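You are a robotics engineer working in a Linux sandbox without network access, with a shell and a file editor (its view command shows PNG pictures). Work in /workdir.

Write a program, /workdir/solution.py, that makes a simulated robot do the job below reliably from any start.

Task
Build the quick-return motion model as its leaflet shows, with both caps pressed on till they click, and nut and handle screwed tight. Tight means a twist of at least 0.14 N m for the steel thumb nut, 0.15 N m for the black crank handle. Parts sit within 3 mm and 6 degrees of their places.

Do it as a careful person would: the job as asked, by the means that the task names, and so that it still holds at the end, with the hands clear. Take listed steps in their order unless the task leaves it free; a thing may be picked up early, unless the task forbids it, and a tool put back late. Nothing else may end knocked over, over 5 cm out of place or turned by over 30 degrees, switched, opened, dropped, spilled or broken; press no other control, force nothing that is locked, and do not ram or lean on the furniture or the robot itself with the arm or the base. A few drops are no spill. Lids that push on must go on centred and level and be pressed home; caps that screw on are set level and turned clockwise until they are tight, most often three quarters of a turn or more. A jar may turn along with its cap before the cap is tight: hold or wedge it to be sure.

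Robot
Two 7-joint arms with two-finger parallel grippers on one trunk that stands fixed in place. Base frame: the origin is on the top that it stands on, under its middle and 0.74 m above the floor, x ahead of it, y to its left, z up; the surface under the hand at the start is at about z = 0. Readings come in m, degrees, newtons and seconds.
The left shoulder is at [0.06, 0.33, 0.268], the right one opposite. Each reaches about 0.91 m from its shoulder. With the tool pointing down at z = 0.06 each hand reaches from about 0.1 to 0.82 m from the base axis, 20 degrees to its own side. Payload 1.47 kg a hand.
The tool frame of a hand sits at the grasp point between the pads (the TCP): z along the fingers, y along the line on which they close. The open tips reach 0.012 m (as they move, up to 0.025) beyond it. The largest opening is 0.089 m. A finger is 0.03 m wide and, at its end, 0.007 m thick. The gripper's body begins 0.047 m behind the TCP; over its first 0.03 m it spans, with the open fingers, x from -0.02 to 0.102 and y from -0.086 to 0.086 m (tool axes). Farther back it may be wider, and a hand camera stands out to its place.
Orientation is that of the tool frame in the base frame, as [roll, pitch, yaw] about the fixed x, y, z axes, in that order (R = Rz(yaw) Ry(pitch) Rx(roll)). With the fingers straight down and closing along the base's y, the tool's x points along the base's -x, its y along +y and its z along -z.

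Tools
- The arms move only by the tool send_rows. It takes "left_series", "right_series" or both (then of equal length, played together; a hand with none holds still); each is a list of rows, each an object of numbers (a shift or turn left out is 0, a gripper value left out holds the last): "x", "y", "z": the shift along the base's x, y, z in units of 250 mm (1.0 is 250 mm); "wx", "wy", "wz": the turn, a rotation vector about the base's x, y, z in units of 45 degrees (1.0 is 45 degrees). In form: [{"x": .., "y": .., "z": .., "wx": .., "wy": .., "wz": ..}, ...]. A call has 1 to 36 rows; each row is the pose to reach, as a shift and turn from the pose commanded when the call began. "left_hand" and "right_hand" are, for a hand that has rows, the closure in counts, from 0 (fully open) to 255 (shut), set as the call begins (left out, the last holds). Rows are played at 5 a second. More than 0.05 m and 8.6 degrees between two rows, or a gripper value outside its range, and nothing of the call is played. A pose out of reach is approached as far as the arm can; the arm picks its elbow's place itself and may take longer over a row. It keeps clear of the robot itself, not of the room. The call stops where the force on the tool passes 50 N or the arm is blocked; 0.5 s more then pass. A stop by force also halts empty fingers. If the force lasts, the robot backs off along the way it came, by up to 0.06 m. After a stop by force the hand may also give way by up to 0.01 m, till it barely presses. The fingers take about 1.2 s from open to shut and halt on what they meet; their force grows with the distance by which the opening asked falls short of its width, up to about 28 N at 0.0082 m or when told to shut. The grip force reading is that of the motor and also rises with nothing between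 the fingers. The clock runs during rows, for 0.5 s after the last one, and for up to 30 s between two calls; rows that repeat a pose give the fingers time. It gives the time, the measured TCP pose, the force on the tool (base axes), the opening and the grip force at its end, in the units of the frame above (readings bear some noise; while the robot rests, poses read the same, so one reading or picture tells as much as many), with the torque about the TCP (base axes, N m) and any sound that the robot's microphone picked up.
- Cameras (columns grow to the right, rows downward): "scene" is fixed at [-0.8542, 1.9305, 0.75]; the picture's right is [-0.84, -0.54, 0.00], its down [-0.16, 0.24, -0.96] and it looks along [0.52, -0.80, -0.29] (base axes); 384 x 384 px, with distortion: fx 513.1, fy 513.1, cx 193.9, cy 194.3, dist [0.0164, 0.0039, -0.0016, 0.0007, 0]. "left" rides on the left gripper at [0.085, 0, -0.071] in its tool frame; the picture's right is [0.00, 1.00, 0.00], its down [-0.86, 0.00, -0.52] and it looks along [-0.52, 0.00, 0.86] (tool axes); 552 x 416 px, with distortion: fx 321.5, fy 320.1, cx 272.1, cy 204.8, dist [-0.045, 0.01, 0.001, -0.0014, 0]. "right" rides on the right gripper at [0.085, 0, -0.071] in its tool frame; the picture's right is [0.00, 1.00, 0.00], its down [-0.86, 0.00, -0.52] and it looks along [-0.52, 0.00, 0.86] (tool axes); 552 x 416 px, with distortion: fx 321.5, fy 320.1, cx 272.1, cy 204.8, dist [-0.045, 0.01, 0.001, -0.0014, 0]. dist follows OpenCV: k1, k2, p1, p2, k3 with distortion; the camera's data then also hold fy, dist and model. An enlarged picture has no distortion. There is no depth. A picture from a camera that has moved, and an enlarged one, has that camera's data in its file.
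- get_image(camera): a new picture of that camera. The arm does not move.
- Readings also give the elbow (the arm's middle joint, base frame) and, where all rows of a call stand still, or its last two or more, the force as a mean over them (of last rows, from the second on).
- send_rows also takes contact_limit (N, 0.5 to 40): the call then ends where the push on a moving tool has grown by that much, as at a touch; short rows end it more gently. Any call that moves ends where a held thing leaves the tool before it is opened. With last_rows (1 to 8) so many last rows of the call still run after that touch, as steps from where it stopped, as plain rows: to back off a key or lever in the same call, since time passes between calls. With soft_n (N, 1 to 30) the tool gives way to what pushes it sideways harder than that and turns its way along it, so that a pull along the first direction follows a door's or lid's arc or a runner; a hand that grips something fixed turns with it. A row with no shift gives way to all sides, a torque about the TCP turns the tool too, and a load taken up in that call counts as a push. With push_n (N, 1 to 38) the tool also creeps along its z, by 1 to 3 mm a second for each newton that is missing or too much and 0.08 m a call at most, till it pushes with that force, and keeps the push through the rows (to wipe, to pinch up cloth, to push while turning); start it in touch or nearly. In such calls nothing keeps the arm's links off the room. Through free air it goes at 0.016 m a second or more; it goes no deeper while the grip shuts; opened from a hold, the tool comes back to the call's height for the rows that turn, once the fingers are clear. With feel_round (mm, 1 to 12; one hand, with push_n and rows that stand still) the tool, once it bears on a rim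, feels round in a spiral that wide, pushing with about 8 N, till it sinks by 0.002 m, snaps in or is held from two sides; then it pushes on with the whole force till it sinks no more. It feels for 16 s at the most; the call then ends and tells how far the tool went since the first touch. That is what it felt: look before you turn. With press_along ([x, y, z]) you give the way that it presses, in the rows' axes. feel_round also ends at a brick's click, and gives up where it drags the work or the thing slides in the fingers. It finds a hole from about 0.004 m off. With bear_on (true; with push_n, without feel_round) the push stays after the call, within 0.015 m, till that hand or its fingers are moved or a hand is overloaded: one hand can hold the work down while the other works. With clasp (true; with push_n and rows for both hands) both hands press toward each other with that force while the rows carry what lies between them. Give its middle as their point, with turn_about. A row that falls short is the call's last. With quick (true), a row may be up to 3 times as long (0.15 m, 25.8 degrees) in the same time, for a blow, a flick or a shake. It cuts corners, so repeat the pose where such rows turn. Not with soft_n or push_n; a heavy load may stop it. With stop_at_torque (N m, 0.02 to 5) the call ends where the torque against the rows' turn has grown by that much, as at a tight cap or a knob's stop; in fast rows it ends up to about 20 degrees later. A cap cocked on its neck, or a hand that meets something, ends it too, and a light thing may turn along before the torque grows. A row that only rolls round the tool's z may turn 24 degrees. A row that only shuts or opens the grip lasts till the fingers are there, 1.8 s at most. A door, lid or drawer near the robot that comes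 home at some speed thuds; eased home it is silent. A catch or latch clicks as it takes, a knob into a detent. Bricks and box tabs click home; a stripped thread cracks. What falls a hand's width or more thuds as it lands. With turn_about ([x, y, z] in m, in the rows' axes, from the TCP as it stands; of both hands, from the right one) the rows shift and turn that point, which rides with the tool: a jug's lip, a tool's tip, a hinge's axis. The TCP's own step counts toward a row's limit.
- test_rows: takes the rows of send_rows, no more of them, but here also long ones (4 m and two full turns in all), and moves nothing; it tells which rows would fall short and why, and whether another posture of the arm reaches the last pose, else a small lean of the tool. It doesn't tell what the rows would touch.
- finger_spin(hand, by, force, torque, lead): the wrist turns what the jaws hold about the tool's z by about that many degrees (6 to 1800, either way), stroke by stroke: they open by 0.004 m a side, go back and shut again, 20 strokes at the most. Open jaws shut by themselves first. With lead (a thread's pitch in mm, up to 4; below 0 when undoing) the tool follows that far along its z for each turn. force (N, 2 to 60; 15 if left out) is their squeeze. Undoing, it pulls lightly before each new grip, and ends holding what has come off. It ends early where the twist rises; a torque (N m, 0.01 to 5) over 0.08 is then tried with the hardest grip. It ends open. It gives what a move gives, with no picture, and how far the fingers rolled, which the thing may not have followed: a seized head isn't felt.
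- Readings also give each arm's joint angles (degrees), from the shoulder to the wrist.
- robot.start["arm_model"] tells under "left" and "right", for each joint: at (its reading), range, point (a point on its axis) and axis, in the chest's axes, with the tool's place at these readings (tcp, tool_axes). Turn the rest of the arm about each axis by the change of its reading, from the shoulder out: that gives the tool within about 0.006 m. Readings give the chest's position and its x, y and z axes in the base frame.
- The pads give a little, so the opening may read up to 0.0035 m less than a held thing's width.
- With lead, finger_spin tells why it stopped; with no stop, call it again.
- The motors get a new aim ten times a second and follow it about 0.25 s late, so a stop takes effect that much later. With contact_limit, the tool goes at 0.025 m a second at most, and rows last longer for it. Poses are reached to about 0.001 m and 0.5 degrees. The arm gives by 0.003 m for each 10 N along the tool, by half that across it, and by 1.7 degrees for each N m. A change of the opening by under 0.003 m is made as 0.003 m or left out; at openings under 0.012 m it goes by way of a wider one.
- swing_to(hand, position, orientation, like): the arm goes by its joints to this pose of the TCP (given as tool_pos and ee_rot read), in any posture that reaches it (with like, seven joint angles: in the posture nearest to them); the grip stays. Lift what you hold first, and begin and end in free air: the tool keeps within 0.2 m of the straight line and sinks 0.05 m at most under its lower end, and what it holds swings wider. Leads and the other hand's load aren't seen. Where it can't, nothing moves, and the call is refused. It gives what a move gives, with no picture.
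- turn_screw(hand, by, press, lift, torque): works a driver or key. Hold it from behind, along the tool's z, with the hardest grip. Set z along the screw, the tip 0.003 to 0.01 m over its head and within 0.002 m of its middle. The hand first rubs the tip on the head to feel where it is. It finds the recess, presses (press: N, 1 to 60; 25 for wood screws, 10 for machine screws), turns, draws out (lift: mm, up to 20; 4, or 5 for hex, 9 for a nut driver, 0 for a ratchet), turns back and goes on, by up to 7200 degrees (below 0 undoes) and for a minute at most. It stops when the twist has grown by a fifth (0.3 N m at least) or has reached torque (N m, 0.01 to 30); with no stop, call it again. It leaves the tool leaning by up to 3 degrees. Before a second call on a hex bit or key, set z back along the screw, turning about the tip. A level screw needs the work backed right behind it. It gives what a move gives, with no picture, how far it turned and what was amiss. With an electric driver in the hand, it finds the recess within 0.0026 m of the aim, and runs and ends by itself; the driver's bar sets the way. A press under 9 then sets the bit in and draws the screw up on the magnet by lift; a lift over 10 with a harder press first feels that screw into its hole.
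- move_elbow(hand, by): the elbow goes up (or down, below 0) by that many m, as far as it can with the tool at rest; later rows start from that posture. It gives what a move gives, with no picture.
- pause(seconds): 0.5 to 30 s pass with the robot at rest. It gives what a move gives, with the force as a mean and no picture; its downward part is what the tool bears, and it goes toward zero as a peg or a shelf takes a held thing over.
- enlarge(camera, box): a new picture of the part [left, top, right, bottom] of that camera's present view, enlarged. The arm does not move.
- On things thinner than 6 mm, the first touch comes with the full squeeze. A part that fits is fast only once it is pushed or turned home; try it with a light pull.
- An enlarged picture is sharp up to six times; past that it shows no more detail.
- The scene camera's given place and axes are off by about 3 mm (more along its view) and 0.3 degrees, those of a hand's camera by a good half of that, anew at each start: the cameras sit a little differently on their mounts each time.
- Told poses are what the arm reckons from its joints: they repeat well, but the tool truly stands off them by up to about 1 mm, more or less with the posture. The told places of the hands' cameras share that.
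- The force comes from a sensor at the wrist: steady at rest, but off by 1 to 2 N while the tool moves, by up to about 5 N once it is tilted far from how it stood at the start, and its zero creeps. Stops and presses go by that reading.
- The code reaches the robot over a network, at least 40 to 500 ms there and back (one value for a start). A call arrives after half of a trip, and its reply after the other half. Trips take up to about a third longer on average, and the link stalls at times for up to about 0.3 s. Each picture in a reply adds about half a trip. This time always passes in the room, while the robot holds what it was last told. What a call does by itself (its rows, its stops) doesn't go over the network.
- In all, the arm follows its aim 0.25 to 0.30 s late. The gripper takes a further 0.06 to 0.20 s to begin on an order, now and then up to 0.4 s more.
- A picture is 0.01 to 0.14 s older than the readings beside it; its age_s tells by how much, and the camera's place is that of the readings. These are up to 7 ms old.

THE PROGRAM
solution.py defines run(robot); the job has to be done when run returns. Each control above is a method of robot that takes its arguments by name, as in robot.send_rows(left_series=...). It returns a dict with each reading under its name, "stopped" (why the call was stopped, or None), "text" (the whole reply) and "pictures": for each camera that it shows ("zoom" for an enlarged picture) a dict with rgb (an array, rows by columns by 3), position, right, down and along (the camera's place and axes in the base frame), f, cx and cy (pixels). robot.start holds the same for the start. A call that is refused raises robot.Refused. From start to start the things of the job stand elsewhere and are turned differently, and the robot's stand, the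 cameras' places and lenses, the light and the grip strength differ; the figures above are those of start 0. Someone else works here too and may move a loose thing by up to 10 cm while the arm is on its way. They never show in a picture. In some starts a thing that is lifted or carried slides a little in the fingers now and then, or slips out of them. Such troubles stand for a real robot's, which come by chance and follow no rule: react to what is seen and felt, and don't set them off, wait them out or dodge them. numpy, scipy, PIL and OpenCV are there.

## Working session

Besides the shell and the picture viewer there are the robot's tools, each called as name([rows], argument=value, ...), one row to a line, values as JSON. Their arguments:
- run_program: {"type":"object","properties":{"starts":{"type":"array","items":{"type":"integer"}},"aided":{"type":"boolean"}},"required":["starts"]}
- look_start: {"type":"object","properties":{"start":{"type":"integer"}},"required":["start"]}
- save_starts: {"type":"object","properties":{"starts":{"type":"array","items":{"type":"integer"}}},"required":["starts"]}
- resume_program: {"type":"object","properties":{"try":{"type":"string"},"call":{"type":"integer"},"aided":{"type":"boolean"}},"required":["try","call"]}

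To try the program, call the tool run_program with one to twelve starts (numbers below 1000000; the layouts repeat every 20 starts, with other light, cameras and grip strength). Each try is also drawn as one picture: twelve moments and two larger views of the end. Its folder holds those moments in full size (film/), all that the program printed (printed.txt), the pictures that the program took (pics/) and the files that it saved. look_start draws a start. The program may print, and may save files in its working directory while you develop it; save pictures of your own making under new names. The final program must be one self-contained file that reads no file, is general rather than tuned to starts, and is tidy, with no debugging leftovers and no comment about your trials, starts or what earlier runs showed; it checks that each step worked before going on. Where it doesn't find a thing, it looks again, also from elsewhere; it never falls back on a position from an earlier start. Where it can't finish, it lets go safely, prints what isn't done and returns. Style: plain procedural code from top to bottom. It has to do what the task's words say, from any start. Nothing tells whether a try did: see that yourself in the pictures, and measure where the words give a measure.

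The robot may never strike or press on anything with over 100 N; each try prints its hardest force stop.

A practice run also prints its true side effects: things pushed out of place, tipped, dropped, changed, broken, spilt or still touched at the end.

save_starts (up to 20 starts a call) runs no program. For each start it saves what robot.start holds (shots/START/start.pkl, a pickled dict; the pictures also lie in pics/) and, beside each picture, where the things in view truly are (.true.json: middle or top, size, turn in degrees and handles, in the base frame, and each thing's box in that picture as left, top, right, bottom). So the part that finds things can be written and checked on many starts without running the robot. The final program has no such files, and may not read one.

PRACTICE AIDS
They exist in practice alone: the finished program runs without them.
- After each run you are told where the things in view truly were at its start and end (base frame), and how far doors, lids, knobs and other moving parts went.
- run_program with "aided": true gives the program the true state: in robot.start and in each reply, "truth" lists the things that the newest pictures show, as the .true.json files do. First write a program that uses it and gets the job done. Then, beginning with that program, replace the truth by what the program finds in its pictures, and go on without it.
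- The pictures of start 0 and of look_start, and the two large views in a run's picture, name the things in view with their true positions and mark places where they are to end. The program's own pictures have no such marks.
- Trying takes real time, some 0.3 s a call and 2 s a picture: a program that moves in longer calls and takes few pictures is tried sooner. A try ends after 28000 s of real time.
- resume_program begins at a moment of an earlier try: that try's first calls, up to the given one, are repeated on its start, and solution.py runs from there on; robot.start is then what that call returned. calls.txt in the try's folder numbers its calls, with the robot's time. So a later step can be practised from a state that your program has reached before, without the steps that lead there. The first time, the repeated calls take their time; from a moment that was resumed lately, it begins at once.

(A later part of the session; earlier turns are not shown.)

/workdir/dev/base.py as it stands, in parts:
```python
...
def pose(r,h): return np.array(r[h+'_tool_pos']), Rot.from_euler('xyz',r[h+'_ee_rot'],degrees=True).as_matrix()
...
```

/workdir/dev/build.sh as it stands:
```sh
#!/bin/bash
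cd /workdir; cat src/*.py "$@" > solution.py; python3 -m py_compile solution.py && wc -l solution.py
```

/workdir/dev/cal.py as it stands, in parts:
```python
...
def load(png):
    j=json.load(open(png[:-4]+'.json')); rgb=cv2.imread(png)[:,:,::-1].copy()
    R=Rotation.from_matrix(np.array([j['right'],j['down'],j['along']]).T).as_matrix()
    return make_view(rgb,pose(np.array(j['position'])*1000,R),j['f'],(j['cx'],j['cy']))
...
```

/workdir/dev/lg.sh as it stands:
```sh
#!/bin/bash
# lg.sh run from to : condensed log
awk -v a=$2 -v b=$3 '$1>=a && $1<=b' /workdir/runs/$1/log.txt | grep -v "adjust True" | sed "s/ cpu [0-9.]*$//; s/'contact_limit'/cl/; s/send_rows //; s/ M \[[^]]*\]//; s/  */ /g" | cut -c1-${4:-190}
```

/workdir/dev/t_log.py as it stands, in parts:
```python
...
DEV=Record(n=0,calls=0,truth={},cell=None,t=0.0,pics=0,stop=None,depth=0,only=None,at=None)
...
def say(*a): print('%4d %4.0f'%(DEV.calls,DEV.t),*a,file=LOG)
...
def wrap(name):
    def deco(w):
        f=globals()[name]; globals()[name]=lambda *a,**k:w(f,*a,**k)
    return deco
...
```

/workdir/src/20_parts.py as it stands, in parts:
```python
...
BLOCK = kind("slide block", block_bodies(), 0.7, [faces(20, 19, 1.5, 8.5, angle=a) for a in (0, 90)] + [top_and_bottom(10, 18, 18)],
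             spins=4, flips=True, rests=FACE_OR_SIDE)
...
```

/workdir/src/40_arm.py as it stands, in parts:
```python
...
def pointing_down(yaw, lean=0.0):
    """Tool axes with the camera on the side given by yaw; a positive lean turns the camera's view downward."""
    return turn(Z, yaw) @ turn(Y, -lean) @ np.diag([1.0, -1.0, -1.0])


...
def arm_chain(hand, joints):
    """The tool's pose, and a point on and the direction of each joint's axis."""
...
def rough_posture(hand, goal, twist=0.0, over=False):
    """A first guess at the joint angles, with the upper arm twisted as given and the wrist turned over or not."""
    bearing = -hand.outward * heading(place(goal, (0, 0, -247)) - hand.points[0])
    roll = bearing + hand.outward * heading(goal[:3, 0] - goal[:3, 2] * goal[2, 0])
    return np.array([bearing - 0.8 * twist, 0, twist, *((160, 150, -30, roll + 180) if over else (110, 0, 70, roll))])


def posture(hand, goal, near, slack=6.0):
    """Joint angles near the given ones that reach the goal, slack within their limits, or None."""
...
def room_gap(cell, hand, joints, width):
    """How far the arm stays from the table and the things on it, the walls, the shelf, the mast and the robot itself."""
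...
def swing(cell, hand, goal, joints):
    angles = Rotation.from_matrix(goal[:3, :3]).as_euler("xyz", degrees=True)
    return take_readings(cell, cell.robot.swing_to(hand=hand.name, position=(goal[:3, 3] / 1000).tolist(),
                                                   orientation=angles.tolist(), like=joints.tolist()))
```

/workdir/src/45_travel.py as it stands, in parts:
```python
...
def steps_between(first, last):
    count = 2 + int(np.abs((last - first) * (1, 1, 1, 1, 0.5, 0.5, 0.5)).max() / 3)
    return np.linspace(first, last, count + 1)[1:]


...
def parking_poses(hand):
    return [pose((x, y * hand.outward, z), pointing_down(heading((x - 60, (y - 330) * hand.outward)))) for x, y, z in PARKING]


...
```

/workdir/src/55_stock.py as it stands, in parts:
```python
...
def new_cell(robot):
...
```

```bash
cd /workdir && dev/lg.sh 057_start145 290 440 170 | grep -v -E "swing left|got \[|adjust" | cut -c1-170 | head -70; sed -n 1,200p src/20_parts.py | grep -n -A14 -E "^def (arm|block|slotted)|^BLOCK|^ARM" | head -70
```

```text
 290 450 . {'push_n': 10} | {} at [328. -13.3 74.1] F [0.3, 1.8, 8.6] w 20.0 rot [180.0, 15.7, -169.4] 
 291 453 . {'push_n': 3, 'stop_at_torque': 0.08} | {} at [326.8 -12.9 74.5] F [1.0, 0.7, 3.2] w 20.0 rot [-179.9, 15.6, -161.5] 
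 292 457 . {'push_n': 4} | {} at [327.2 -12.9 74.2] F [1.7, 0.6, 3.4] w 20.0 rot [180.0, 15.8, -169.3] 
 293 460 . {'push_n': 3, 'stop_at_torque': 0.08} | {} at [327.3 -13.1 74.2] F [1.5, 0.3, 3.2] w 20.0 rot [179.7, 15.7, -177.3] 
 294 463 . {'push_n': 4} | {} at [327.1 -13.2 74.2] F [1.9, 1.1, 3.8] w 20.0 rot [-179.9, 15.9, -169.5] 
 294 463 slide_on True short 5 height 2.0 goal z 67.2 err [-0.3 -0.2 -7. ] tilt 0/1
 301 471 true_pose e0.48 d [-0.3 -0.2 5.2] [-0. -0.5 -0.2] err [ 0.5 -0.4 -0.7] tilt 0/11 arm [0]
 301 471 seated False e0.28 d [-0.3 -0.2 5.2] truth vs seat err [ 0.7 -0.2 -6. ] tilt 0/11
 302 475 swing right [ -1.4 -27. -0.2 127.5 -0.2 79.6 0. ] -> [ 50.2 -27.8 0. 162.9 -0. 23.9 0. ] [294.7 -49.2 160.8]
 304 477 swing right [ 49.7 -27.8 0.4 162.7 0.1 24.3 0.1] -> [ 50.1 5.3 0. 119.2 0. 66.5 0. ] [337.8 2.5 168.4]
 306 479 inspect slide block True [323.6 -13.9 48.7] s0.51 err [-0.4 -0.9 0.7] tilt 12/11
 306 479 plan right cost 3.88 open +18 pitch 15 lean 3 yaw -170 at [-0. -5. 5.8]
 306 479 swing right [ 49.4 5.3 0.7 119.1 0.1 66.5 0. ] -> [ 49.1 -0.5 0. 136.7 3.5 45.9 -143.7] [322.6 -14.9 118.9]
 309 490 swing right [ 43.6 -0.6 5.6 136.7 3.3 45.9 -143.5] -> [ 43.6 -0.4 5.6 136.5 3.4 45.9 -144. ] [323.2 -14.3 118.9]
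 312 496 advance left -0.2 F [-0.1 0. 0.6] off [0.24, 0.42]
 313 497 grip True w 20.0/20.0
 316 501 load e0.74 d [0.02, 0.01, 0.5] [ 0.1 0.2 -0. ] err [0.6 0.6 0.1] tilt 12/11
 316 501 swing right [ 42.9 -4.5 6.4 134.5 3.5 52. -143.8] -> [ 55.3 -8.4 0. 151.6 -22.5 28.1 63.9] [298.7 -18.6 107.7]
 318 507 swing right [ 50. -8.4 5.4 151.5 -20.8 28.1 62.5] -> [ 40.8 4.7 5.4 137.2 -19.8 27.5 52.4] [397. -0.4 107.7]
 320 509 seat True board e0.00 d[ 0. 0. -0.] wheel e0.66 d[-1.2 0.1 0.2] d arm e0.68 d[0.4 0. 0.2]
 320 509 swing right [ 44.9 4.4 1.3 137.5 -18.8 27.3 51.6] -> [ 51.3 -4.5 1.3 148.7 -22.2 26.5 61. ] [322.2 -14.1 102.7]
 322 511 load e0.78 d [0.03, 0.0, 0.27] [-0. 0. 0.] err [ 0.1 -0.4 -0.2] tilt 0/1
 322 511 swing right [ 47.8 -4.5 4.8 148.7 -21.3 26.4 60.5] -> [ 47.5 -2.9 4.8 149. -23.3 24.6 62. ] [322.1 -14.1 92.9]
 324 518 . {cl: 5} | row 23 (right hand): TOUCH {} at [322.4 -13.5 74.8] F [1.0, -0.4, 2.0] w 20.0 rot [-179.9, -15.0, 10.4] 
 324 518 advance left 5.9 F [ 1. -0.4 2. ] off [0.33, 0.61]
 325 520 . {'push_n': 10} | {} at [323.5 -13.2 73.9] F [1.2, -1.5, 9.6] w 20.0 rot [-179.6, -15.2, 10.7] 
 326 523 . {'push_n': 10} | {} at [323.5 -13.1 73.9] F [1.2, -1.3, 9.5] w 20.0 rot [-179.6, -15.2, 10.7] 
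 327 525 . {'push_n': 3, 'stop_at_torque': 0.08} | {} at [322.4 -14.1 75.1] F [1.9, 0.5, 3.1] w 20.0 rot [-179.9, -14.7, 18.5] 
 328 529 . {'push_n': 4} | {} at [322.3 -13.8 74.6] F [2.0, -0.4, 4.4] w 20.0 rot [-179.8, -15.6, 10.9] 
 329 532 . {'push_n': 3, 'stop_at_torque': 0.08} | {} at [321.9 -13.8 75.1] F [0.2, 0.2, 1.7] w 20.0 rot [-179.7, -15.3, 2.8] 
 330 536 . {'push_n': 4} | {} at [322.8 -13.6 74.3] F [2.0, -0.3, 4.4] w 20.0 rot [-179.7, -15.6, 11.1] 
 330 536 slide_on False short 3 height 3.4 goal z 67.9 err [-0.9 -0.8 -7. ] tilt 0/2
 332 538 load e0.77 d [0.06, -0.0, -0.04] [-0. -0.1 0. ] err [-0.5 0.3 0.1] tilt 1/2
 332 538 swing right [ 47.1 -6.6 5.8 149.1 -20.6 27.2 59.3] -> [ 49.6 -8.6 5.8 151.9 -20.7 27.6 62.1] [298.7 -19. 107.9]
 334 540 swing right [ 48. -8.5 7.5 151.8 -20.4 27.7 61.8] -> [ 38.7 4.7 7.5 137.2 -20. 27.4 52.1] [396.9 -0. 107.9]
 336 541 seat True board e0.00 d[0. 0. 0.] wheel e0.68 d[-0.9 -0.1 -0. ] d arm e0.68 d[-0. -0.4 0. ]
 336 541 swing right [ 42.9 4.7 3.3 137.1 -19.5 27.4 51.6] -> [ 49.2 -4.6 3.3 148.8 -21.8 26.3 60.3] [322.3 -14.6 102.9]
 338 543 load e0.77 d [-0.05, 0.0, 0.03] [0. 0.1 0. ] err [-0.2 0.2 0.1] tilt 0/1
 338 543 swing right [ 45.9 -4.7 6.8 148.8 -21.3 26.4 60. ] -> [ 45.4 -3. 6.8 149.1 -22.9 24.5 61.4] [322.4 -14.5 92.9]
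 340 550 . {cl: 5} | row 24 (right hand): TOUCH {} at [323.2 -13.6 74.4] F [-0.3, 0.1, 1.4] w 20.0 rot [180.0, -15.0, 11.0] 
 340 550 advance left 5.5 F [-0.3 0.1 1.4] off [0.79, 0.93]
 341 552 . {'push_n': 10} | {} at [323.7 -13.3 73.9] F [-0.4, -0.9, 9.5] w 20.0 rot [-179.6, -15.1, 10.9] 
 342 555 . {'push_n': 10} | {} at [323.6 -13.2 73.9] F [0.3, -1.2, 9.8] w 20.0 rot [-179.6, -15.2, 10.9] 
 343 558 . {'push_n': 3, 'stop_at_torque': 0.08} | {} at [322.4 -14.5 74.9] F [1.5, 0.5, 3.5] w 20.0 rot [-179.9, -15.0, 18.9] 
 344 561 . {'push_n': 4} | {} at [322.7 -14.5 74.7] F [1.9, 0.5, 3.3] w 20.0 rot [-179.5, -14.9, 11.2] 
 345 564 . {'push_n': 3, 'stop_at_torque': 0.08} | {} at [322.6 -13.6 74.8] F [0.9, -0.2, 3.0] w 20.0 rot [-179.8, -14.8, 3.1] 
 346 568 . {'push_n': 4} | {} at [322.1 -14. 74.8] F [1.8, -0.2, 3.6] w 20.0 rot [-179.6, -15.4, 11.2] 
 346 568 slide_on False short 3 height 3.9 goal z 67.9 err [-0.6 -0.2 -7. ] tilt 0/2
 348 570 load e0.77 d [0.05, -0.0, -0.02] [-0. -0.1 0. ] err [-0.3 -0.1 -0.6] tilt 1/2
 348 570 swing right [ 45.2 -6.8 7.6 149.2 -19.7 27.2 58.3] -> [ 47.8 -8.7 7.6 152. -20. 27.4 61.2] [298.8 -19.4 107.9]
 350 572 swing right [ 46.1 -8.7 9.2 152. -19.5 27.4 60.7] -> [ 37. 4.7 9.2 137.2 -20.1 27.4 51.8] [396.8 0.2 107.9]
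 352 573 seat True board e0.00 d[0. 0. 0.] wheel e0.69 d[-1.2 -0. 0.2] d arm e0.68 d[ 0. -0.1 0.3]
 352 573 swing right [ 41. 4.7 5.1 137. -19.3 27.6 51.2] -> [ 47.4 -4.7 5.1 148.9 -21.4 26.1 59.7] [322.1 -14.5 102.9]
 354 575 load e0.77 d [-0.05, 0.0, 0.03] [ 0. 0.1 -0. ] err [-0.4 -0.2 -0.5] tilt 0/1
 354 575 swing right [ 44.1 -4.7 8.6 148.9 -20.7 26.2 59.3] -> [ 46.4 -3.4 0. 146.4 24.3 30.7 -75.2] [324.6 -16.1 102.9]
 355 579 swing right [ 50.5 -3.5 -4.1 146.5 23.7 30.5 -74.7] -> [ 50.8 -1.9 -4.1 146.8 25.4 28.9 -76.3] [324.6 -16.1 92.9]
 357 584 advance left 1.8 F [ 1.2 -0.4 3.8] off [0.99, 0.32]
 358 587 . {'push_n': 3, 'stop_at_torque': 0.08} | {} at [325.7 -15.8 75. ] F [1.8, 0.2, 3.5] w 20.0 rot [180.0, -14.8, 109.2] 
 359 591 . {'push_n': 4} | {} at [325.7 -15.9 74.5] F [1.8, 0.1, 3.5] w 20.0 rot [179.7, -14.9, 101.6] 
 360 593 . {'push_n': 3, 'stop_at_torque': 0.08} | {} at [324.4 -15.7 75.3] F [2.5, 0.3, 3.4] w 20.0 rot [179.5, -14.8, 93.2] 
 361 597 . {'push_n': 4} | {} at [325.5 -16.1 74.8] F [2.2, 0.3, 4.4] w 20.0 rot [179.8, -14.9, 101.8] 
 361 597 slide_on True short 7 height -0.1 goal z 67.9 err [-0.8 -0.1 -7. ] tilt 0/1
 364 603 swing right [ 47.4 -10. -3.5 145.7 19.9 38.1 -73. ] -> [ 47.9 -6.6 -3.5 147. 22.5 33.6 -75.5] [326.6 -27.8 116.6]
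 366 604 swing right [ 47.9 -6.6 -3.5 147. 22.6 33.6 -75.6] -> [ 34.4 -4.8 -3.5 144.2 22.8 38. -88.7] [386. -92. 116.6]
 368 605 true_pose e0.56 d [-0.4 -0.1 4.9] [ 0.1 -0.1 0.1] err [-0.2 -0.2 -1.1] tilt 0/11 arm [1]
 368 605 seated False e0.36 d [-0.4 -0.1 4.9] truth vs seat err [ 0.2 -0.1 -6. ] tilt 0/11
 368 605 swing right [ 41.6 -4.9 -10.8 144.3 22.2 37.8 -88.2] -> [ 50.1 -28. 0. 163.1 -0. 23.9 0. ] [294. -50. 160.5]
 370 608 swing right [ 50. -28. 0.2 163. 0.3 24.1 -0.2] -> [ 50.1 5.1 0. 119.5 0. 66.4 0. ] [337.1 1.6 168.1]
 372 610 inspect slide block True [324. -14.3 48.9] s0.52 err [ 0. -0.3 0.9] tilt 12/11
 372 610 plan right cost 3.70 open +18 pitch 15 lean 4 yaw -169 at [-5. 0. 5.8]
36:def arm_bodies():
37-    half = np.vstack([arc((ARM_LENGTH, 0), 10, 0, 90, 7), arc((134, 9.5), 8, 3.6, 90, 6),
38-                      arc((66, 9.5), 8, 90, 176.4, 6), arc((0, 0), 10, 90, 180, 7)])
39-    return [solid(np.vstack([half, half[-2:0:-1] * (1, -1)]), bevelled(0, 8, 0.4), "yellow"),
40-            peg(3, 8, 23, (ARM_LENGTH, 0)), bore(4.25, 0, 8, bevel=0.4),
41-            solid(rectangle(68.4, 20.8), bevelled(0, 8, -0.4), None, (100.2, 0), hole=True)]
42-
43-
44:def block_bodies():
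45-    lower = [(-1.1, 0), (-0.85, 0.25), (-0.85, 1.15), (-0.5, 1.16), (0, 1.65)]
46-    return [solid(rectangle(20, 20), lower + [(grow, 10 - z) for grow, z in lower[::-1]], "brass"), bore(4.28, 0, 10)]
47-
48-
49-def double_arrow_bodies():
50-    half = np.array([(54, 0), (32, 14), (32, 6.5), (-32, 6.5), (-32, 14)])
51-    return [solid(np.vstack([half, -half]), bevelled(0, 12, 0.3), "red"), *[bore(2.8, 0, 12, (x, 0)) for x in (-22, 22)]]
52-
53-
54-def curved_arrow_bodies():
55-    outline = np.vstack([arc((0, 0), 70.5, -135, -68.7, 16), polar(78.2, -68.7), polar(66.3, -47.3), polar(49.8, -68.7),
56-                         arc((0, 0), 57.5, -68.7, -135, 16)])
57-    return [solid(outline, bevelled(0, 12, 0.3), "red"), *[bore(2.8, 0, 12, polar(64, a)) for a in (-125, -80)]]
58-
--
107:ARM = kind("slotted arm", arm_bodies(), 1.5,
108-           [faces(35, 28, 0, 8, (x, 0), cost=cost) for x, cost in ((100, 0), (84, 0.1), (116, 0.2))]
109-           + [faces(20, 28, 0, 8, (x, 0), cost=cost) for x, cost in ((38, 0.6), (162, 0.9))],
110-           rests=EITHER_FACE, twins=[(Z, 180, 0), (Z, 180, 4.6), (Z, 180, -4.6), (Z, 0, 4.6), (Z, 0, -4.6)])
111:BLOCK = kind("slide block", block_bodies(), 0.7, [faces(20, 19, 1.5, 8.5, angle=a) for a in (0, 90)] + [top_and_bottom(10, 18, 18)],
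112-             spins=4, flips=True, rests=FACE_OR_SIDE)
113-RAIL = kind("guide rail", [solid(rectangle(128, 12, 1), bevelled(0, 14, 0.5), "steel"),
114-                           *[bore(3.2, 0, 14, (x, 0), 0.5) for x in (-48, 48)]],
115-            1.0, [faces(12, 28, 0, 14, (x, 0), cost=abs(x) / 40) for x in (0, -18, 18, -36, 36)]
116-            + [faces(12, 28, 0, 14, (x, 0), cost=MAKESHIFT) for x in (-50, 50)]
117-            + [top_and_bottom(14, 28, 12, (x, 0)) for x in (-48, 0, 48)],
118-            spins=2, flips=True, rests=FACE_OR_SIDE, twins=[(X, 90, 0)])
119-RAM = kind("ram", [solid(rectangle(44, 26), [(-0.3, 0), (0, 0.3), (0, 29.2), (-0.8, 30)], "green"), peg(3, 30, 44)],
120-           1.0, [faces(26, 28, 14, 29), faces(44, 25, 14, 29, angle=90, cost=0.3)], spins=2,
121-           rests=((X, 0), (X, 90), (Y, 90)))
122-LINK = kind("link", [solid(rectangle(93, 18, 9), bevelled(0, 6, 0.4), "black"),
123-                     *[bore(3.3, 0, 6, (x, 0), 0.4) for x in (-LINK_LENGTH / 2, LINK_LENGTH / 2)]],
124-            1.0, [faces(18, 28, 0, 6, (x, 0), cost=abs(x) / 20) for x in (0, -4, 4, -14, 14)]
125-            + [faces(18, 10, 0, 6, (x, 0), cost=MAKESHIFT) for x in (-34, 34)], spins=2, flips=True)
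```

```bash
cd /workdir && sed -n 210,236p runs/056_start145/calls.txt | tr '\n' ';'; cat > dev/conf.py <<'E'
DEV.resume='/workdir/runs/056_start145/c0182.pkl'; DEV.at=182; DEV.stop=BLOCK
@wrap('swing')
def _(f,cell,hand,goal,joints):
    say('   swing',hand.name,hand.joints,'->',joints,goal[:3,3],sys._getframe(3).f_code.co_name,sys._getframe(4).f_code.co_name); r=f(cell,hand,goal,joints); say('     got',hand.joints,[(t['centre'],t['turn']) for t in DEV.truth if 'slotted' in t['name']]); return r
@wrap('measure_load')
def _(f,cell,hand):
    r=f(cell,hand); DEV.n+=1
    if DEV.calls>240: raise SystemError
    return r
E
python3 - <<'E'
import pickle
d=pickle.load(open('/workdir/runs/056_start145/k0235_insp_slide_block.pkl','rb'))
print([t for t in d['truth'] if 'slotted' in t['name']])
E
```

```text
210 297.2 s send_rows;211 298.9 s send_rows;212 300.5 s send_rows;213 302.9 s swing_to;214 304.7 s swing_to;215 304.8 s enlarge;216 308.3 s swing_to;217 308.4 s enlarge;218 312.9 s swing_to;219 313.0 s enlarge;220 317.1 s swing_to;221 317.1 s enlarge;222 326.9 s swing_to;223 327.0 s enlarge;224 329.0 s send_rows;225 329.9 s swing_to;226 332.6 s send_rows;227 334.6 s send_rows;228 336.1 s send_rows;229 337.9 s send_rows;230 339.8 s send_rows;231 341.4 s send_rows;232 345.8 s swing_to;233 345.9 s enlarge;234 350.0 s swing_to;235 350.1 s enlarge;236 356.5 s swing_to;[{'name': 'yellow slotted arm', 'centre': [0.318, -0.014, 0.048], 'size': [0.225, 0.035, 0.023], 'yaw': -81.0, 'tilt': 0, 'foot_top_z': [0.037, 0.06]}]
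```

```bash
cd /workdir && sed -i "s/t\['turn'\]/t['yaw']/" dev/conf.py && dev/build.sh dev/t_log.py
```

```text
2828 solution.py
```

resume_program(try="056_start145", call=182, aided=true)

```text
start 145: the program ran to its end; ended at 363 s after 67 calls; force stops 0; side effects: none; picture: runs/058_start145/film.png
truly, at the start (base frame, m): motion board middle [0.271, -0.044, 0.028], turned -89.0 degrees; blue crank wheel middle [0.282, 0.282, 0.027], turned -91.0 degrees; orange timing pin middle [0.513, 0.258, 0.026], turned -29.0 degrees; yellow slotted arm middle [0.269, 0.392, 0.025], turned 13.0 degrees; brass slide block middle [0.194, 0.253, 0.011], turned -42.0 degrees; guide rail middle [0.33, -0.29, 0.015], turned 157.0 degrees; guide rail middle [0.318, -0.395, 0.015], turned -94.0 degrees; green ram middle [0.437, -0.481, 0.03], turned -71.0 degrees; black link middle [0.235, -0.437, 0.021], turned -1.0 degrees; curved red arrow middle [0.208, -0.269, 0.014], turned -153.0 degrees; double red arrow middle [0.491, -0.351, 0.012], turned -148.0 degrees; white push cap middle [0.541, 0.316, 0.007], turned -179.0 degrees; white push cap middle [0.287, 0.152, 0.007], turned 6.0 degrees; steel thumb nut middle [0.375, 0.277, 0.015], turned 91.0 degrees; black crank handle middle [0.467, 0.359, 0.019], turned -98.0 degrees; motion model leaflet middle [0.619, -0.073, 0.133], turned -90.0 degrees
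truly, at the end (base frame, m): motion board middle [0.271, -0.044, 0.028], turned -89.0 degrees; blue crank wheel middle [0.302, -0.014, 0.038], turned -90.0 degrees; orange timing pin middle [0.269, -0.014, 0.026], turned -29.0 degrees; yellow slotted arm middle [0.324, -0.013, 0.048], turned -76.0 degrees; brass slide block middle [0.325, -0.013, 0.042], turned 14.0 degrees; guide rail middle [0.33, -0.29, 0.015], turned 157.0 degrees; guide rail middle [0.318, -0.395, 0.015], turned -94.0 degrees; green ram middle [0.437, -0.481, 0.03], turned -71.0 degrees; black link middle [0.235, -0.437, 0.021], turned -1.0 degrees; curved red arrow middle [0.208, -0.269, 0.014], turned -153.0 degrees; double red arrow middle [0.491, -0.351, 0.012], turned -148.0 degrees; white push cap middle [0.541, 0.316, 0.007], turned -179.0 degrees; white push cap middle [0.287, 0.152, 0.007], turned 6.0 degrees; steel thumb nut middle [0.375, 0.277, 0.015], turned 91.0 degrees; black crank handle middle [0.467, 0.359, 0.019], turned -98.0 degrees; parts board middle [0.356, 0.319, 0.014], turned -88.0 degrees
Not fitted: guide rail, guide rail, ram, link, push cap, push cap, crank handle, thumb nut, double arrow, curved arrow
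```

```bash
cd /workdir && cat > solution.py <<'E'
def run(robot):
    s=robot.start
    for h in ('left','right'): print(h,s[h+'_joint angles'],s[h+'_tool_pos'],s[h+'_ee_rot'])
E
```

```text
(no output)
```

resume_program(try="056_start145", call=231)

```text
start 145: the program ran to its end; ended at 343 s after 0 calls; force stops 0; side effects: none; picture: runs/059_start145/film.png
truly, at the start (base frame, m): motion board middle [0.271, -0.044, 0.028], turned -89.0 degrees; blue crank wheel middle [0.282, 0.282, 0.027], turned -91.0 degrees; orange timing pin middle [0.513, 0.258, 0.026], turned -29.0 degrees; yellow slotted arm middle [0.269, 0.392, 0.025], turned 13.0 degrees; brass slide block middle [0.194, 0.253, 0.011], turned -42.0 degrees; guide rail middle [0.33, -0.29, 0.015], turned 157.0 degrees; guide rail middle [0.318, -0.395, 0.015], turned -94.0 degrees; green ram middle [0.437, -0.481, 0.03], turned -71.0 degrees; black link middle [0.235, -0.437, 0.021], turned -1.0 degrees; curved red arrow middle [0.208, -0.269, 0.014], turned -153.0 degrees; double red arrow middle [0.491, -0.351, 0.012], turned -148.0 degrees; white push cap middle [0.541, 0.316, 0.007], turned -179.0 degrees; white push cap middle [0.287, 0.152, 0.007], turned 6.0 degrees; steel thumb nut middle [0.375, 0.277, 0.015], turned 91.0 degrees; black crank handle middle [0.467, 0.359, 0.019], turned -98.0 degrees; motion model leaflet middle [0.619, -0.073, 0.133], turned -90.0 degrees
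truly, at the end (base frame, m): motion board middle [0.272, -0.043, 0.028], turned -89.0 degrees; blue crank wheel middle [0.303, -0.013, 0.038], turned -90.0 degrees; orange timing pin middle [0.27, -0.013, 0.026], turned -30.0 degrees; yellow slotted arm middle [0.319, -0.014, 0.048], turned -81.0 degrees; brass slide block middle [0.164, 0.286, 0.01], turned -15.0 degrees; guide rail middle [0.33, -0.29, 0.015], turned 157.0 degrees; guide rail middle [0.318, -0.395, 0.015], turned -94.0 degrees; green ram middle [0.437, -0.481, 0.03], turned -71.0 degrees; black link middle [0.235, -0.437, 0.021], turned -1.0 degrees; curved red arrow middle [0.208, -0.269, 0.014], turned -153.0 degrees; double red arrow middle [0.491, -0.351, 0.012], turned -148.0 degrees; white push cap middle [0.541, 0.316, 0.007], turned -179.0 degrees; white push cap middle [0.287, 0.152, 0.007], turned 6.0 degrees; steel thumb nut middle [0.375, 0.277, 0.015], turned 91.0 degrees; black crank handle middle [0.467, 0.359, 0.019], turned -98.0 degrees; parts board middle [0.356, 0.319, 0.014], turned -88.0 degrees
left [62.8, -12.9, 3.2, 154.4, 168.5, -50.5, 148.4] [0.1613, 0.2243, 0.1236] [-179.8, 14.9, -105.7]
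right [-1.5, -26.8, -0.1, 127.2, 0.0, 79.8, 0.1] [0.4007, -0.3391, 0.3203] [-179.9, 0.2, -1.7]
```

resume_program(try="056_start145", call=221)

```text
start 145: the program ran to its end; ended at 318 s after 0 calls; force stops 0; side effects: none; picture: runs/060_start145/film.png
truly, at the start (base frame, m): motion board middle [0.271, -0.044, 0.028], turned -89.0 degrees; blue crank wheel middle [0.282, 0.282, 0.027], turned -91.0 degrees; orange timing pin middle [0.513, 0.258, 0.026], turned -29.0 degrees; yellow slotted arm middle [0.269, 0.392, 0.025], turned 13.0 degrees; brass slide block middle [0.194, 0.253, 0.011], turned -42.0 degrees; guide rail middle [0.33, -0.29, 0.015], turned 157.0 degrees; guide rail middle [0.318, -0.395, 0.015], turned -94.0 degrees; green ram middle [0.437, -0.481, 0.03], turned -71.0 degrees; black link middle [0.235, -0.437, 0.021], turned -1.0 degrees; curved red arrow middle [0.208, -0.269, 0.014], turned -153.0 degrees; double red arrow middle [0.491, -0.351, 0.012], turned -148.0 degrees; white push cap middle [0.541, 0.316, 0.007], turned -179.0 degrees; white push cap middle [0.287, 0.152, 0.007], turned 6.0 degrees; steel thumb nut middle [0.375, 0.277, 0.015], turned 91.0 degrees; black crank handle middle [0.467, 0.359, 0.019], turned -98.0 degrees; motion model leaflet middle [0.619, -0.073, 0.133], turned -90.0 degrees
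truly, at the end (base frame, m): motion board middle [0.271, -0.044, 0.028], turned -89.0 degrees; blue crank wheel middle [0.302, -0.014, 0.038], turned -90.0 degrees; orange timing pin middle [0.269, -0.014, 0.026], turned -29.0 degrees; yellow slotted arm middle [0.325, -0.013, 0.048], turned -76.0 degrees; brass slide block middle [0.161, 0.242, 0.005], turned 103.0 degrees; guide rail middle [0.33, -0.29, 0.015], turned 157.0 degrees; guide rail middle [0.318, -0.395, 0.015], turned -94.0 degrees; green ram middle [0.437, -0.481, 0.03], turned -71.0 degrees; black link middle [0.235, -0.437, 0.021], turned -1.0 degrees; curved red arrow middle [0.208, -0.269, 0.014], turned -153.0 degrees; double red arrow middle [0.491, -0.351, 0.012], turned -148.0 degrees; white push cap middle [0.541, 0.316, 0.007], turned -179.0 degrees; white push cap middle [0.287, 0.152, 0.007], turned 6.0 degrees; steel thumb nut middle [0.375, 0.277, 0.015], turned 91.0 degrees; black crank handle middle [0.467, 0.359, 0.019], turned -98.0 degrees; parts board middle [0.356, 0.319, 0.014], turned -88.0 degrees
left [-2.6, -8.3, -2.9, 154.4, -162.3, -51.1, 28.8] [0.1953, 0.2687, 0.118] [-179.8, -21.1, -132.6]
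right [-1.5, -26.8, -0.1, 127.2, 0.0, 79.8, 0.1] [0.4007, -0.339, 0.3206] [-179.9, 0.2, -1.7]
```

resume_program(try="056_start145", call=222)

```text
start 145: the program ran to its end; ended at 324 s after 0 calls; force stops 1, the hardest at 61 N; side effects: motion base is still touched; picture: runs/061_start145/film.png
truly, at the start (base frame, m): motion board middle [0.271, -0.044, 0.028], turned -89.0 degrees; blue crank wheel middle [0.282, 0.282, 0.027], turned -91.0 degrees; orange timing pin middle [0.513, 0.258, 0.026], turned -29.0 degrees; yellow slotted arm middle [0.269, 0.392, 0.025], turned 13.0 degrees; brass slide block middle [0.194, 0.253, 0.011], turned -42.0 degrees; guide rail middle [0.33, -0.29, 0.015], turned 157.0 degrees; guide rail middle [0.318, -0.395, 0.015], turned -94.0 degrees; green ram middle [0.437, -0.481, 0.03], turned -71.0 degrees; black link middle [0.235, -0.437, 0.021], turned -1.0 degrees; curved red arrow middle [0.208, -0.269, 0.014], turned -153.0 degrees; double red arrow middle [0.491, -0.351, 0.012], turned -148.0 degrees; white push cap middle [0.541, 0.316, 0.007], turned -179.0 degrees; white push cap middle [0.287, 0.152, 0.007], turned 6.0 degrees; steel thumb nut middle [0.375, 0.277, 0.015], turned 91.0 degrees; black crank handle middle [0.467, 0.359, 0.019], turned -98.0 degrees; motion model leaflet middle [0.619, -0.073, 0.133], turned -90.0 degrees
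truly, at the end (base frame, m): motion board middle [0.271, -0.044, 0.028], turned -89.0 degrees; blue crank wheel middle [0.302, -0.014, 0.038], turned -90.0 degrees; orange timing pin middle [0.269, -0.014, 0.026], turned -29.0 degrees; yellow slotted arm middle [0.325, -0.013, 0.048], turned -76.0 degrees; brass slide block middle [0.161, 0.242, 0.005], turned 103.0 degrees; guide rail middle [0.33, -0.29, 0.015], turned 157.0 degrees; guide rail middle [0.318, -0.395, 0.015], turned -94.0 degrees; green ram middle [0.437, -0.481, 0.03], turned -71.0 degrees; black link middle [0.235, -0.437, 0.021], turned -1.0 degrees; curved red arrow middle [0.208, -0.269, 0.014], turned -153.0 degrees; double red arrow middle [0.491, -0.351, 0.012], turned -148.0 degrees; white push cap middle [0.541, 0.316, 0.007], turned -179.0 degrees; white push cap middle [0.287, 0.152, 0.007], turned 6.0 degrees; steel thumb nut middle [0.375, 0.277, 0.015], turned 91.0 degrees; black crank handle middle [0.467, 0.359, 0.019], turned -98.0 degrees; parts board middle [0.321, -0.36, 0.009], turned -91.0 degrees
left [27.6, -3.2, 19.2, 166.1, -94.1, -10.2, 115.0] [0.1617, 0.0551, 0.0346] [165.7, -12.0, -26.0]
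right [-1.5, -26.8, -0.1, 127.2, 0.0, 79.8, 0.1] [0.4006, -0.3392, 0.3204] [-179.9, 0.2, -1.7]
```

```bash
cd /workdir && cat > dev/t_swing.py <<'E'
import time,json
def strays(hand, first, last):
    points = np.array([arm_chain(hand, joints)[0][:3, 3] for joints in np.linspace(first, last, 17)])
    line = np.linspace(points[0], points[-1], 40)
    return np.linalg.norm(points[:, None] - line, axis=2).min(1).max(), line[:, 2].min() - points[:, 2].min()
def run(robot):
    cell=new_cell(robot); rng=np.random.default_rng(1); hand,other=cell.hands; out=open('swings.txt','w',buffering=1)
    g=parking_poses(other)[1]; swing(cell,other,g,posture(other,g,rough_posture(other,g)))
    n=0
    while n<220:
        goal=pose((rng.uniform(170,450),rng.uniform(80,420),rng.uniform(260,330)),pointing_down(rng.uniform(-180,180),rng.uniform(-25,25)))
        j=posture(hand,goal,rough_posture(hand,goal,rng.choice([0,0,35,-35]),rng.random()<0.4))
        if j is None: continue
        if rng.random()<0.5:
            j=hand.joints+(j-hand.joints)*rng.uniform(0.2,0.7); goal=arm_chain(hand,j)[0]
        if goal[2,3]<240 or min(room_gap(cell,hand,q,88) for q in steps_between(hand.joints,j))<20: continue
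        a=hand.joints; n+=1; t0=robot.pause(seconds=0.5)['time']
        try: dt=swing(cell,hand,goal,j)['time']-t0
        except robot.Refused as e: dt=-1
        print(json.dumps(dict(a=a.tolist(),like=j.tolist(),got=hand.joints.tolist(),dt=dt,strays=strays(hand,a,j),goal=goal[:3,3].tolist())),file=out)
E
grep -n -A22 "^def new_cell" src/*.py | cut -d- -f3- | head -30; dev/build.sh dev/t_swing.py
```

```text
src/55_stock.py:9:def new_cell(robot):
    cell = Record(robot=robot, hands=[new_hand(name, robot.start) for name in ("left", "right")], wall=-450.0,
                  leaflet=pose((515, 0, 0)), leaflet_reach=700.0, middle=0.0, heard="", misses=0, latest=None,
                  spots=[], shoved=[], cramped=False, cut_short=False, dead_ends={kind.name: [] for kind in PARTS},
                  mast=pose(axes=turn(Z, robot.start.get("head pan, tilt", (0, 0))[0])),
                  board=Record(kind=BOARD, pose=None, placed=False),
                  things=[Record(kind=kind, pose=None, placed=False) for kind in PARTS])
    cell.things.append(cell.board)
    take_readings(cell, robot.start)
    centres, radii, _ = arm_balls(cell.hands[1], cell.hands[1].joints)
    cell.wall = min(cell.wall, (centres[:, 1] - radii).min() - 12)
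    return cell


def middle_of(thing):
    return place(thing.pose, thing.kind.model.centre)


def holder_of(cell, thing):
    return next((hand for hand in cell.hands if hand.load is thing), None)


def viewpoint(target, yaw, slant, distance, aim=8.0):
2693 solution.py
```

run_program(starts=[145], aided=true)

```text
start 145: the program ran to its end; ended at 841 s after 441 calls; force stops 0; side effects: none; picture: runs/062_start145/film.png
truly, at the start (base frame, m): motion board middle [0.271, -0.044, 0.028], turned -89.0 degrees; blue crank wheel middle [0.282, 0.282, 0.027], turned -91.0 degrees; orange timing pin middle [0.513, 0.258, 0.026], turned -29.0 degrees; yellow slotted arm middle [0.269, 0.392, 0.025], turned 13.0 degrees; brass slide block middle [0.194, 0.253, 0.011], turned -42.0 degrees; guide rail middle [0.33, -0.29, 0.015], turned 157.0 degrees; guide rail middle [0.318, -0.395, 0.015], turned -94.0 degrees; green ram middle [0.437, -0.481, 0.03], turned -71.0 degrees; black link middle [0.235, -0.437, 0.021], turned -1.0 degrees; curved red arrow middle [0.208, -0.269, 0.014], turned -153.0 degrees; double red arrow middle [0.491, -0.351, 0.012], turned -148.0 degrees; white push cap middle [0.541, 0.316, 0.007], turned -179.0 degrees; white push cap middle [0.287, 0.152, 0.007], turned 6.0 degrees; steel thumb nut middle [0.375, 0.277, 0.015], turned 91.0 degrees; black crank handle middle [0.467, 0.359, 0.019], turned -98.0 degrees; motion model leaflet middle [0.619, -0.073, 0.133], turned -90.0 degrees
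truly, at the end (base frame, m): motion board middle [0.271, -0.044, 0.028], turned -89.0 degrees; blue crank wheel middle [0.282, 0.282, 0.027], turned -91.0 degrees; orange timing pin middle [0.513, 0.258, 0.026], turned -29.0 degrees; yellow slotted arm middle [0.269, 0.392, 0.025], turned 13.0 degrees; brass slide block middle [0.194, 0.253, 0.011], turned -42.0 degrees; guide rail middle [0.33, -0.29, 0.015], turned 157.0 degrees; guide rail middle [0.318, -0.395, 0.015], turned -94.0 degrees; green ram middle [0.437, -0.481, 0.03], turned -71.0 degrees; black link middle [0.235, -0.437, 0.021], turned -1.0 degrees; curved red arrow middle [0.208, -0.269, 0.014], turned -153.0 degrees; double red arrow middle [0.491, -0.351, 0.012], turned -148.0 degrees; white push cap middle [0.541, 0.316, 0.007], turned -179.0 degrees; white push cap middle [0.287, 0.152, 0.007], turned 6.0 degrees; steel thumb nut middle [0.375, 0.277, 0.015], turned 91.0 degrees; black crank handle middle [0.467, 0.359, 0.019], turned -98.0 degrees; parts board middle [0.321, -0.36, 0.009], turned -91.0 degrees
```

```bash
cd /workdir && cat > dev/q50.py <<'E'
import json,sys,numpy as np
import matplotlib; matplotlib.use('Agg'); import matplotlib.pyplot as plt
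E
python3 - <<'E'
import json,numpy as np
np.set_printoptions(precision=0,suppress=True,linewidth=200)
R=[json.loads(l) for l in open('/workdir/runs/062_start145/swings.txt')]
ok=[r for r in R if r['dt']>0]
dq=np.array([np.abs(np.array(r['got'])-r['a']) for r in ok]); dt=np.array([r['dt'] for r in ok]); m=dq.max(1)
p=np.polyfit(m,dt,1); 
for _ in range(5):
    res=dt-np.polyval(p,m); k=res<np.percentile(res,80); p=np.polyfit(m[k],dt[k],1)
print(p.round(4).tolist(),np.percentile(res,[5,25,50,75,90,95,99]).round(2).tolist(),len(R),len(ok))
for r,e in zip(ok,res):
    if e>0.5 or r['strays'][0]>190 or r['strays'][1]>45: print('ok  res %.1f'%e,np.array(r['strays']),np.array(r['a']),np.array(r['like']),np.abs(np.array(r['got'])-r['like']).max().round())
for r in R:
    if r['dt']<0: print('REF',np.array(r['strays']),np.array(r['a']),np.array(r['like']))
E
```

```text
[0.0194, 0.8596] [-0.06, -0.02, 0.01, 0.06, 0.1, 0.21, 0.9] 220 220
ok  res 0.9 [321.   7.] [  9. -25.  36. 125.  -2.  84. -62.] [ -20.  -11.    0.  125. -167.  -86.   30.] 3.0
ok  res 0.1 [207.   0.] [ -0. -45.   1. 143. -56.  42. -10.] [  23.   18.  -35.   90. -166.  -81. -143.] 5.0
ok  res 0.2 [282.   0.] [  19.   17.  -30.   90. -168.  -80. -142.] [  37.  -15.    0.  127.   -8.   59. -140.] 3.0
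ok  res 1.0 [294.   0.] [  40.  -23.  -12.  127.  -12.   72. -124.] [-20.  11.  35. 103. 160. -79. -49.] 2.0
ok  res 0.9 [28.  0.] [ -3. -23.  17. 127. -68.   1.  19.] [ 57. -66.   0. 156. -11.  80.  48.] 3.0
ok  res 0.8 [8. 0.] [ 54. -66.   1. 156. -10.  80.  46.] [ 22. -60.  20. 147.  13.  86. -43.] 1.0
ok  res 0.5 [360.   0.] [ 37. -12. -35. 122. -26.  81. 128.] [ 28. -18.  35. 129. 167. -66.  93.] 2.0
ok  res -0.0 [264.   0.] [ 30. -18.  33. 129. 167. -66.  94.] [ 39. -30.   0. 133.   0.  76.  54.] 2.0
ok  res 0.1 [277.   0.] [  18.  -40.   -1.  144.   12.   90. -136.] [  36.    5.  -35.  101. -155.  -75.  -94.] 8.0
ok  res 0.6 [367.   0.] [ 43. -64.   2. 147.  -5. 104. 136.] [ -5.  13.  35.  99. 161. -72. 100.] 2.0
ok  res 0.7 [312.   0.] [ 66. -28.  -0. 129. -17.  91. -45.] [ 89. -40. -35. 131. 153. -75.  31.] 3.0
ok  res -0.0 [317.   3.] [-12. -59.   1. 148.   2.  90. -73.] [120. -36. -35. 139. 140. -88. 131.] 7.0
ok  res 0.0 [228.   0.] [ 76. -32.  -9. 135.  45. -82. 113.] [ 26. -24.   0. 127. -20.  69.  71.] 0.0
ok  res 0.7 [307.   0.] [ -41.  -38.   32.  147.   11.   48. -155.] [   2.  -25.   35.  126. -161.  -73.  -51.] 1.0
ok  res -0.0 [278.   0.] [ 15. -53.   7. 146. -34.  54. -34.] [  76.  -25.    0.  125.  165.  -67. -130.] 2.0
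ok  res 0.2 [296.   0.] [-42. -45.  26. 142.  18.  76.  97.] [ 48. -34. -35. 132. 154. -81. 115.] 4.0
ok  res 0.1 [227.   0.] [ 71. -23. -34. 133. 142. -66. -89.] [ 25. -38.   0. 146.  24.  60. -67.] 1.0
ok  res 0.2 [308.   0.] [ 18. -32.   2. 134.   4.  85.   9.] [   5.  -22.    0.  125. -167.  -63.  -43.] 2.0
ok  res 0.4 [292.   0.] [ 37. -24. -34. 124.  -3.  76. -84.] [  26.  -10.    0.  125. -158.  -70.   73.] 4.0
ok  res 0.2 [312.   0.] [ 33. -40.   1. 140.  12.  79.  31.] [ -31.  -12.   35.  123. -156.  -74. -116.] 2.0
```

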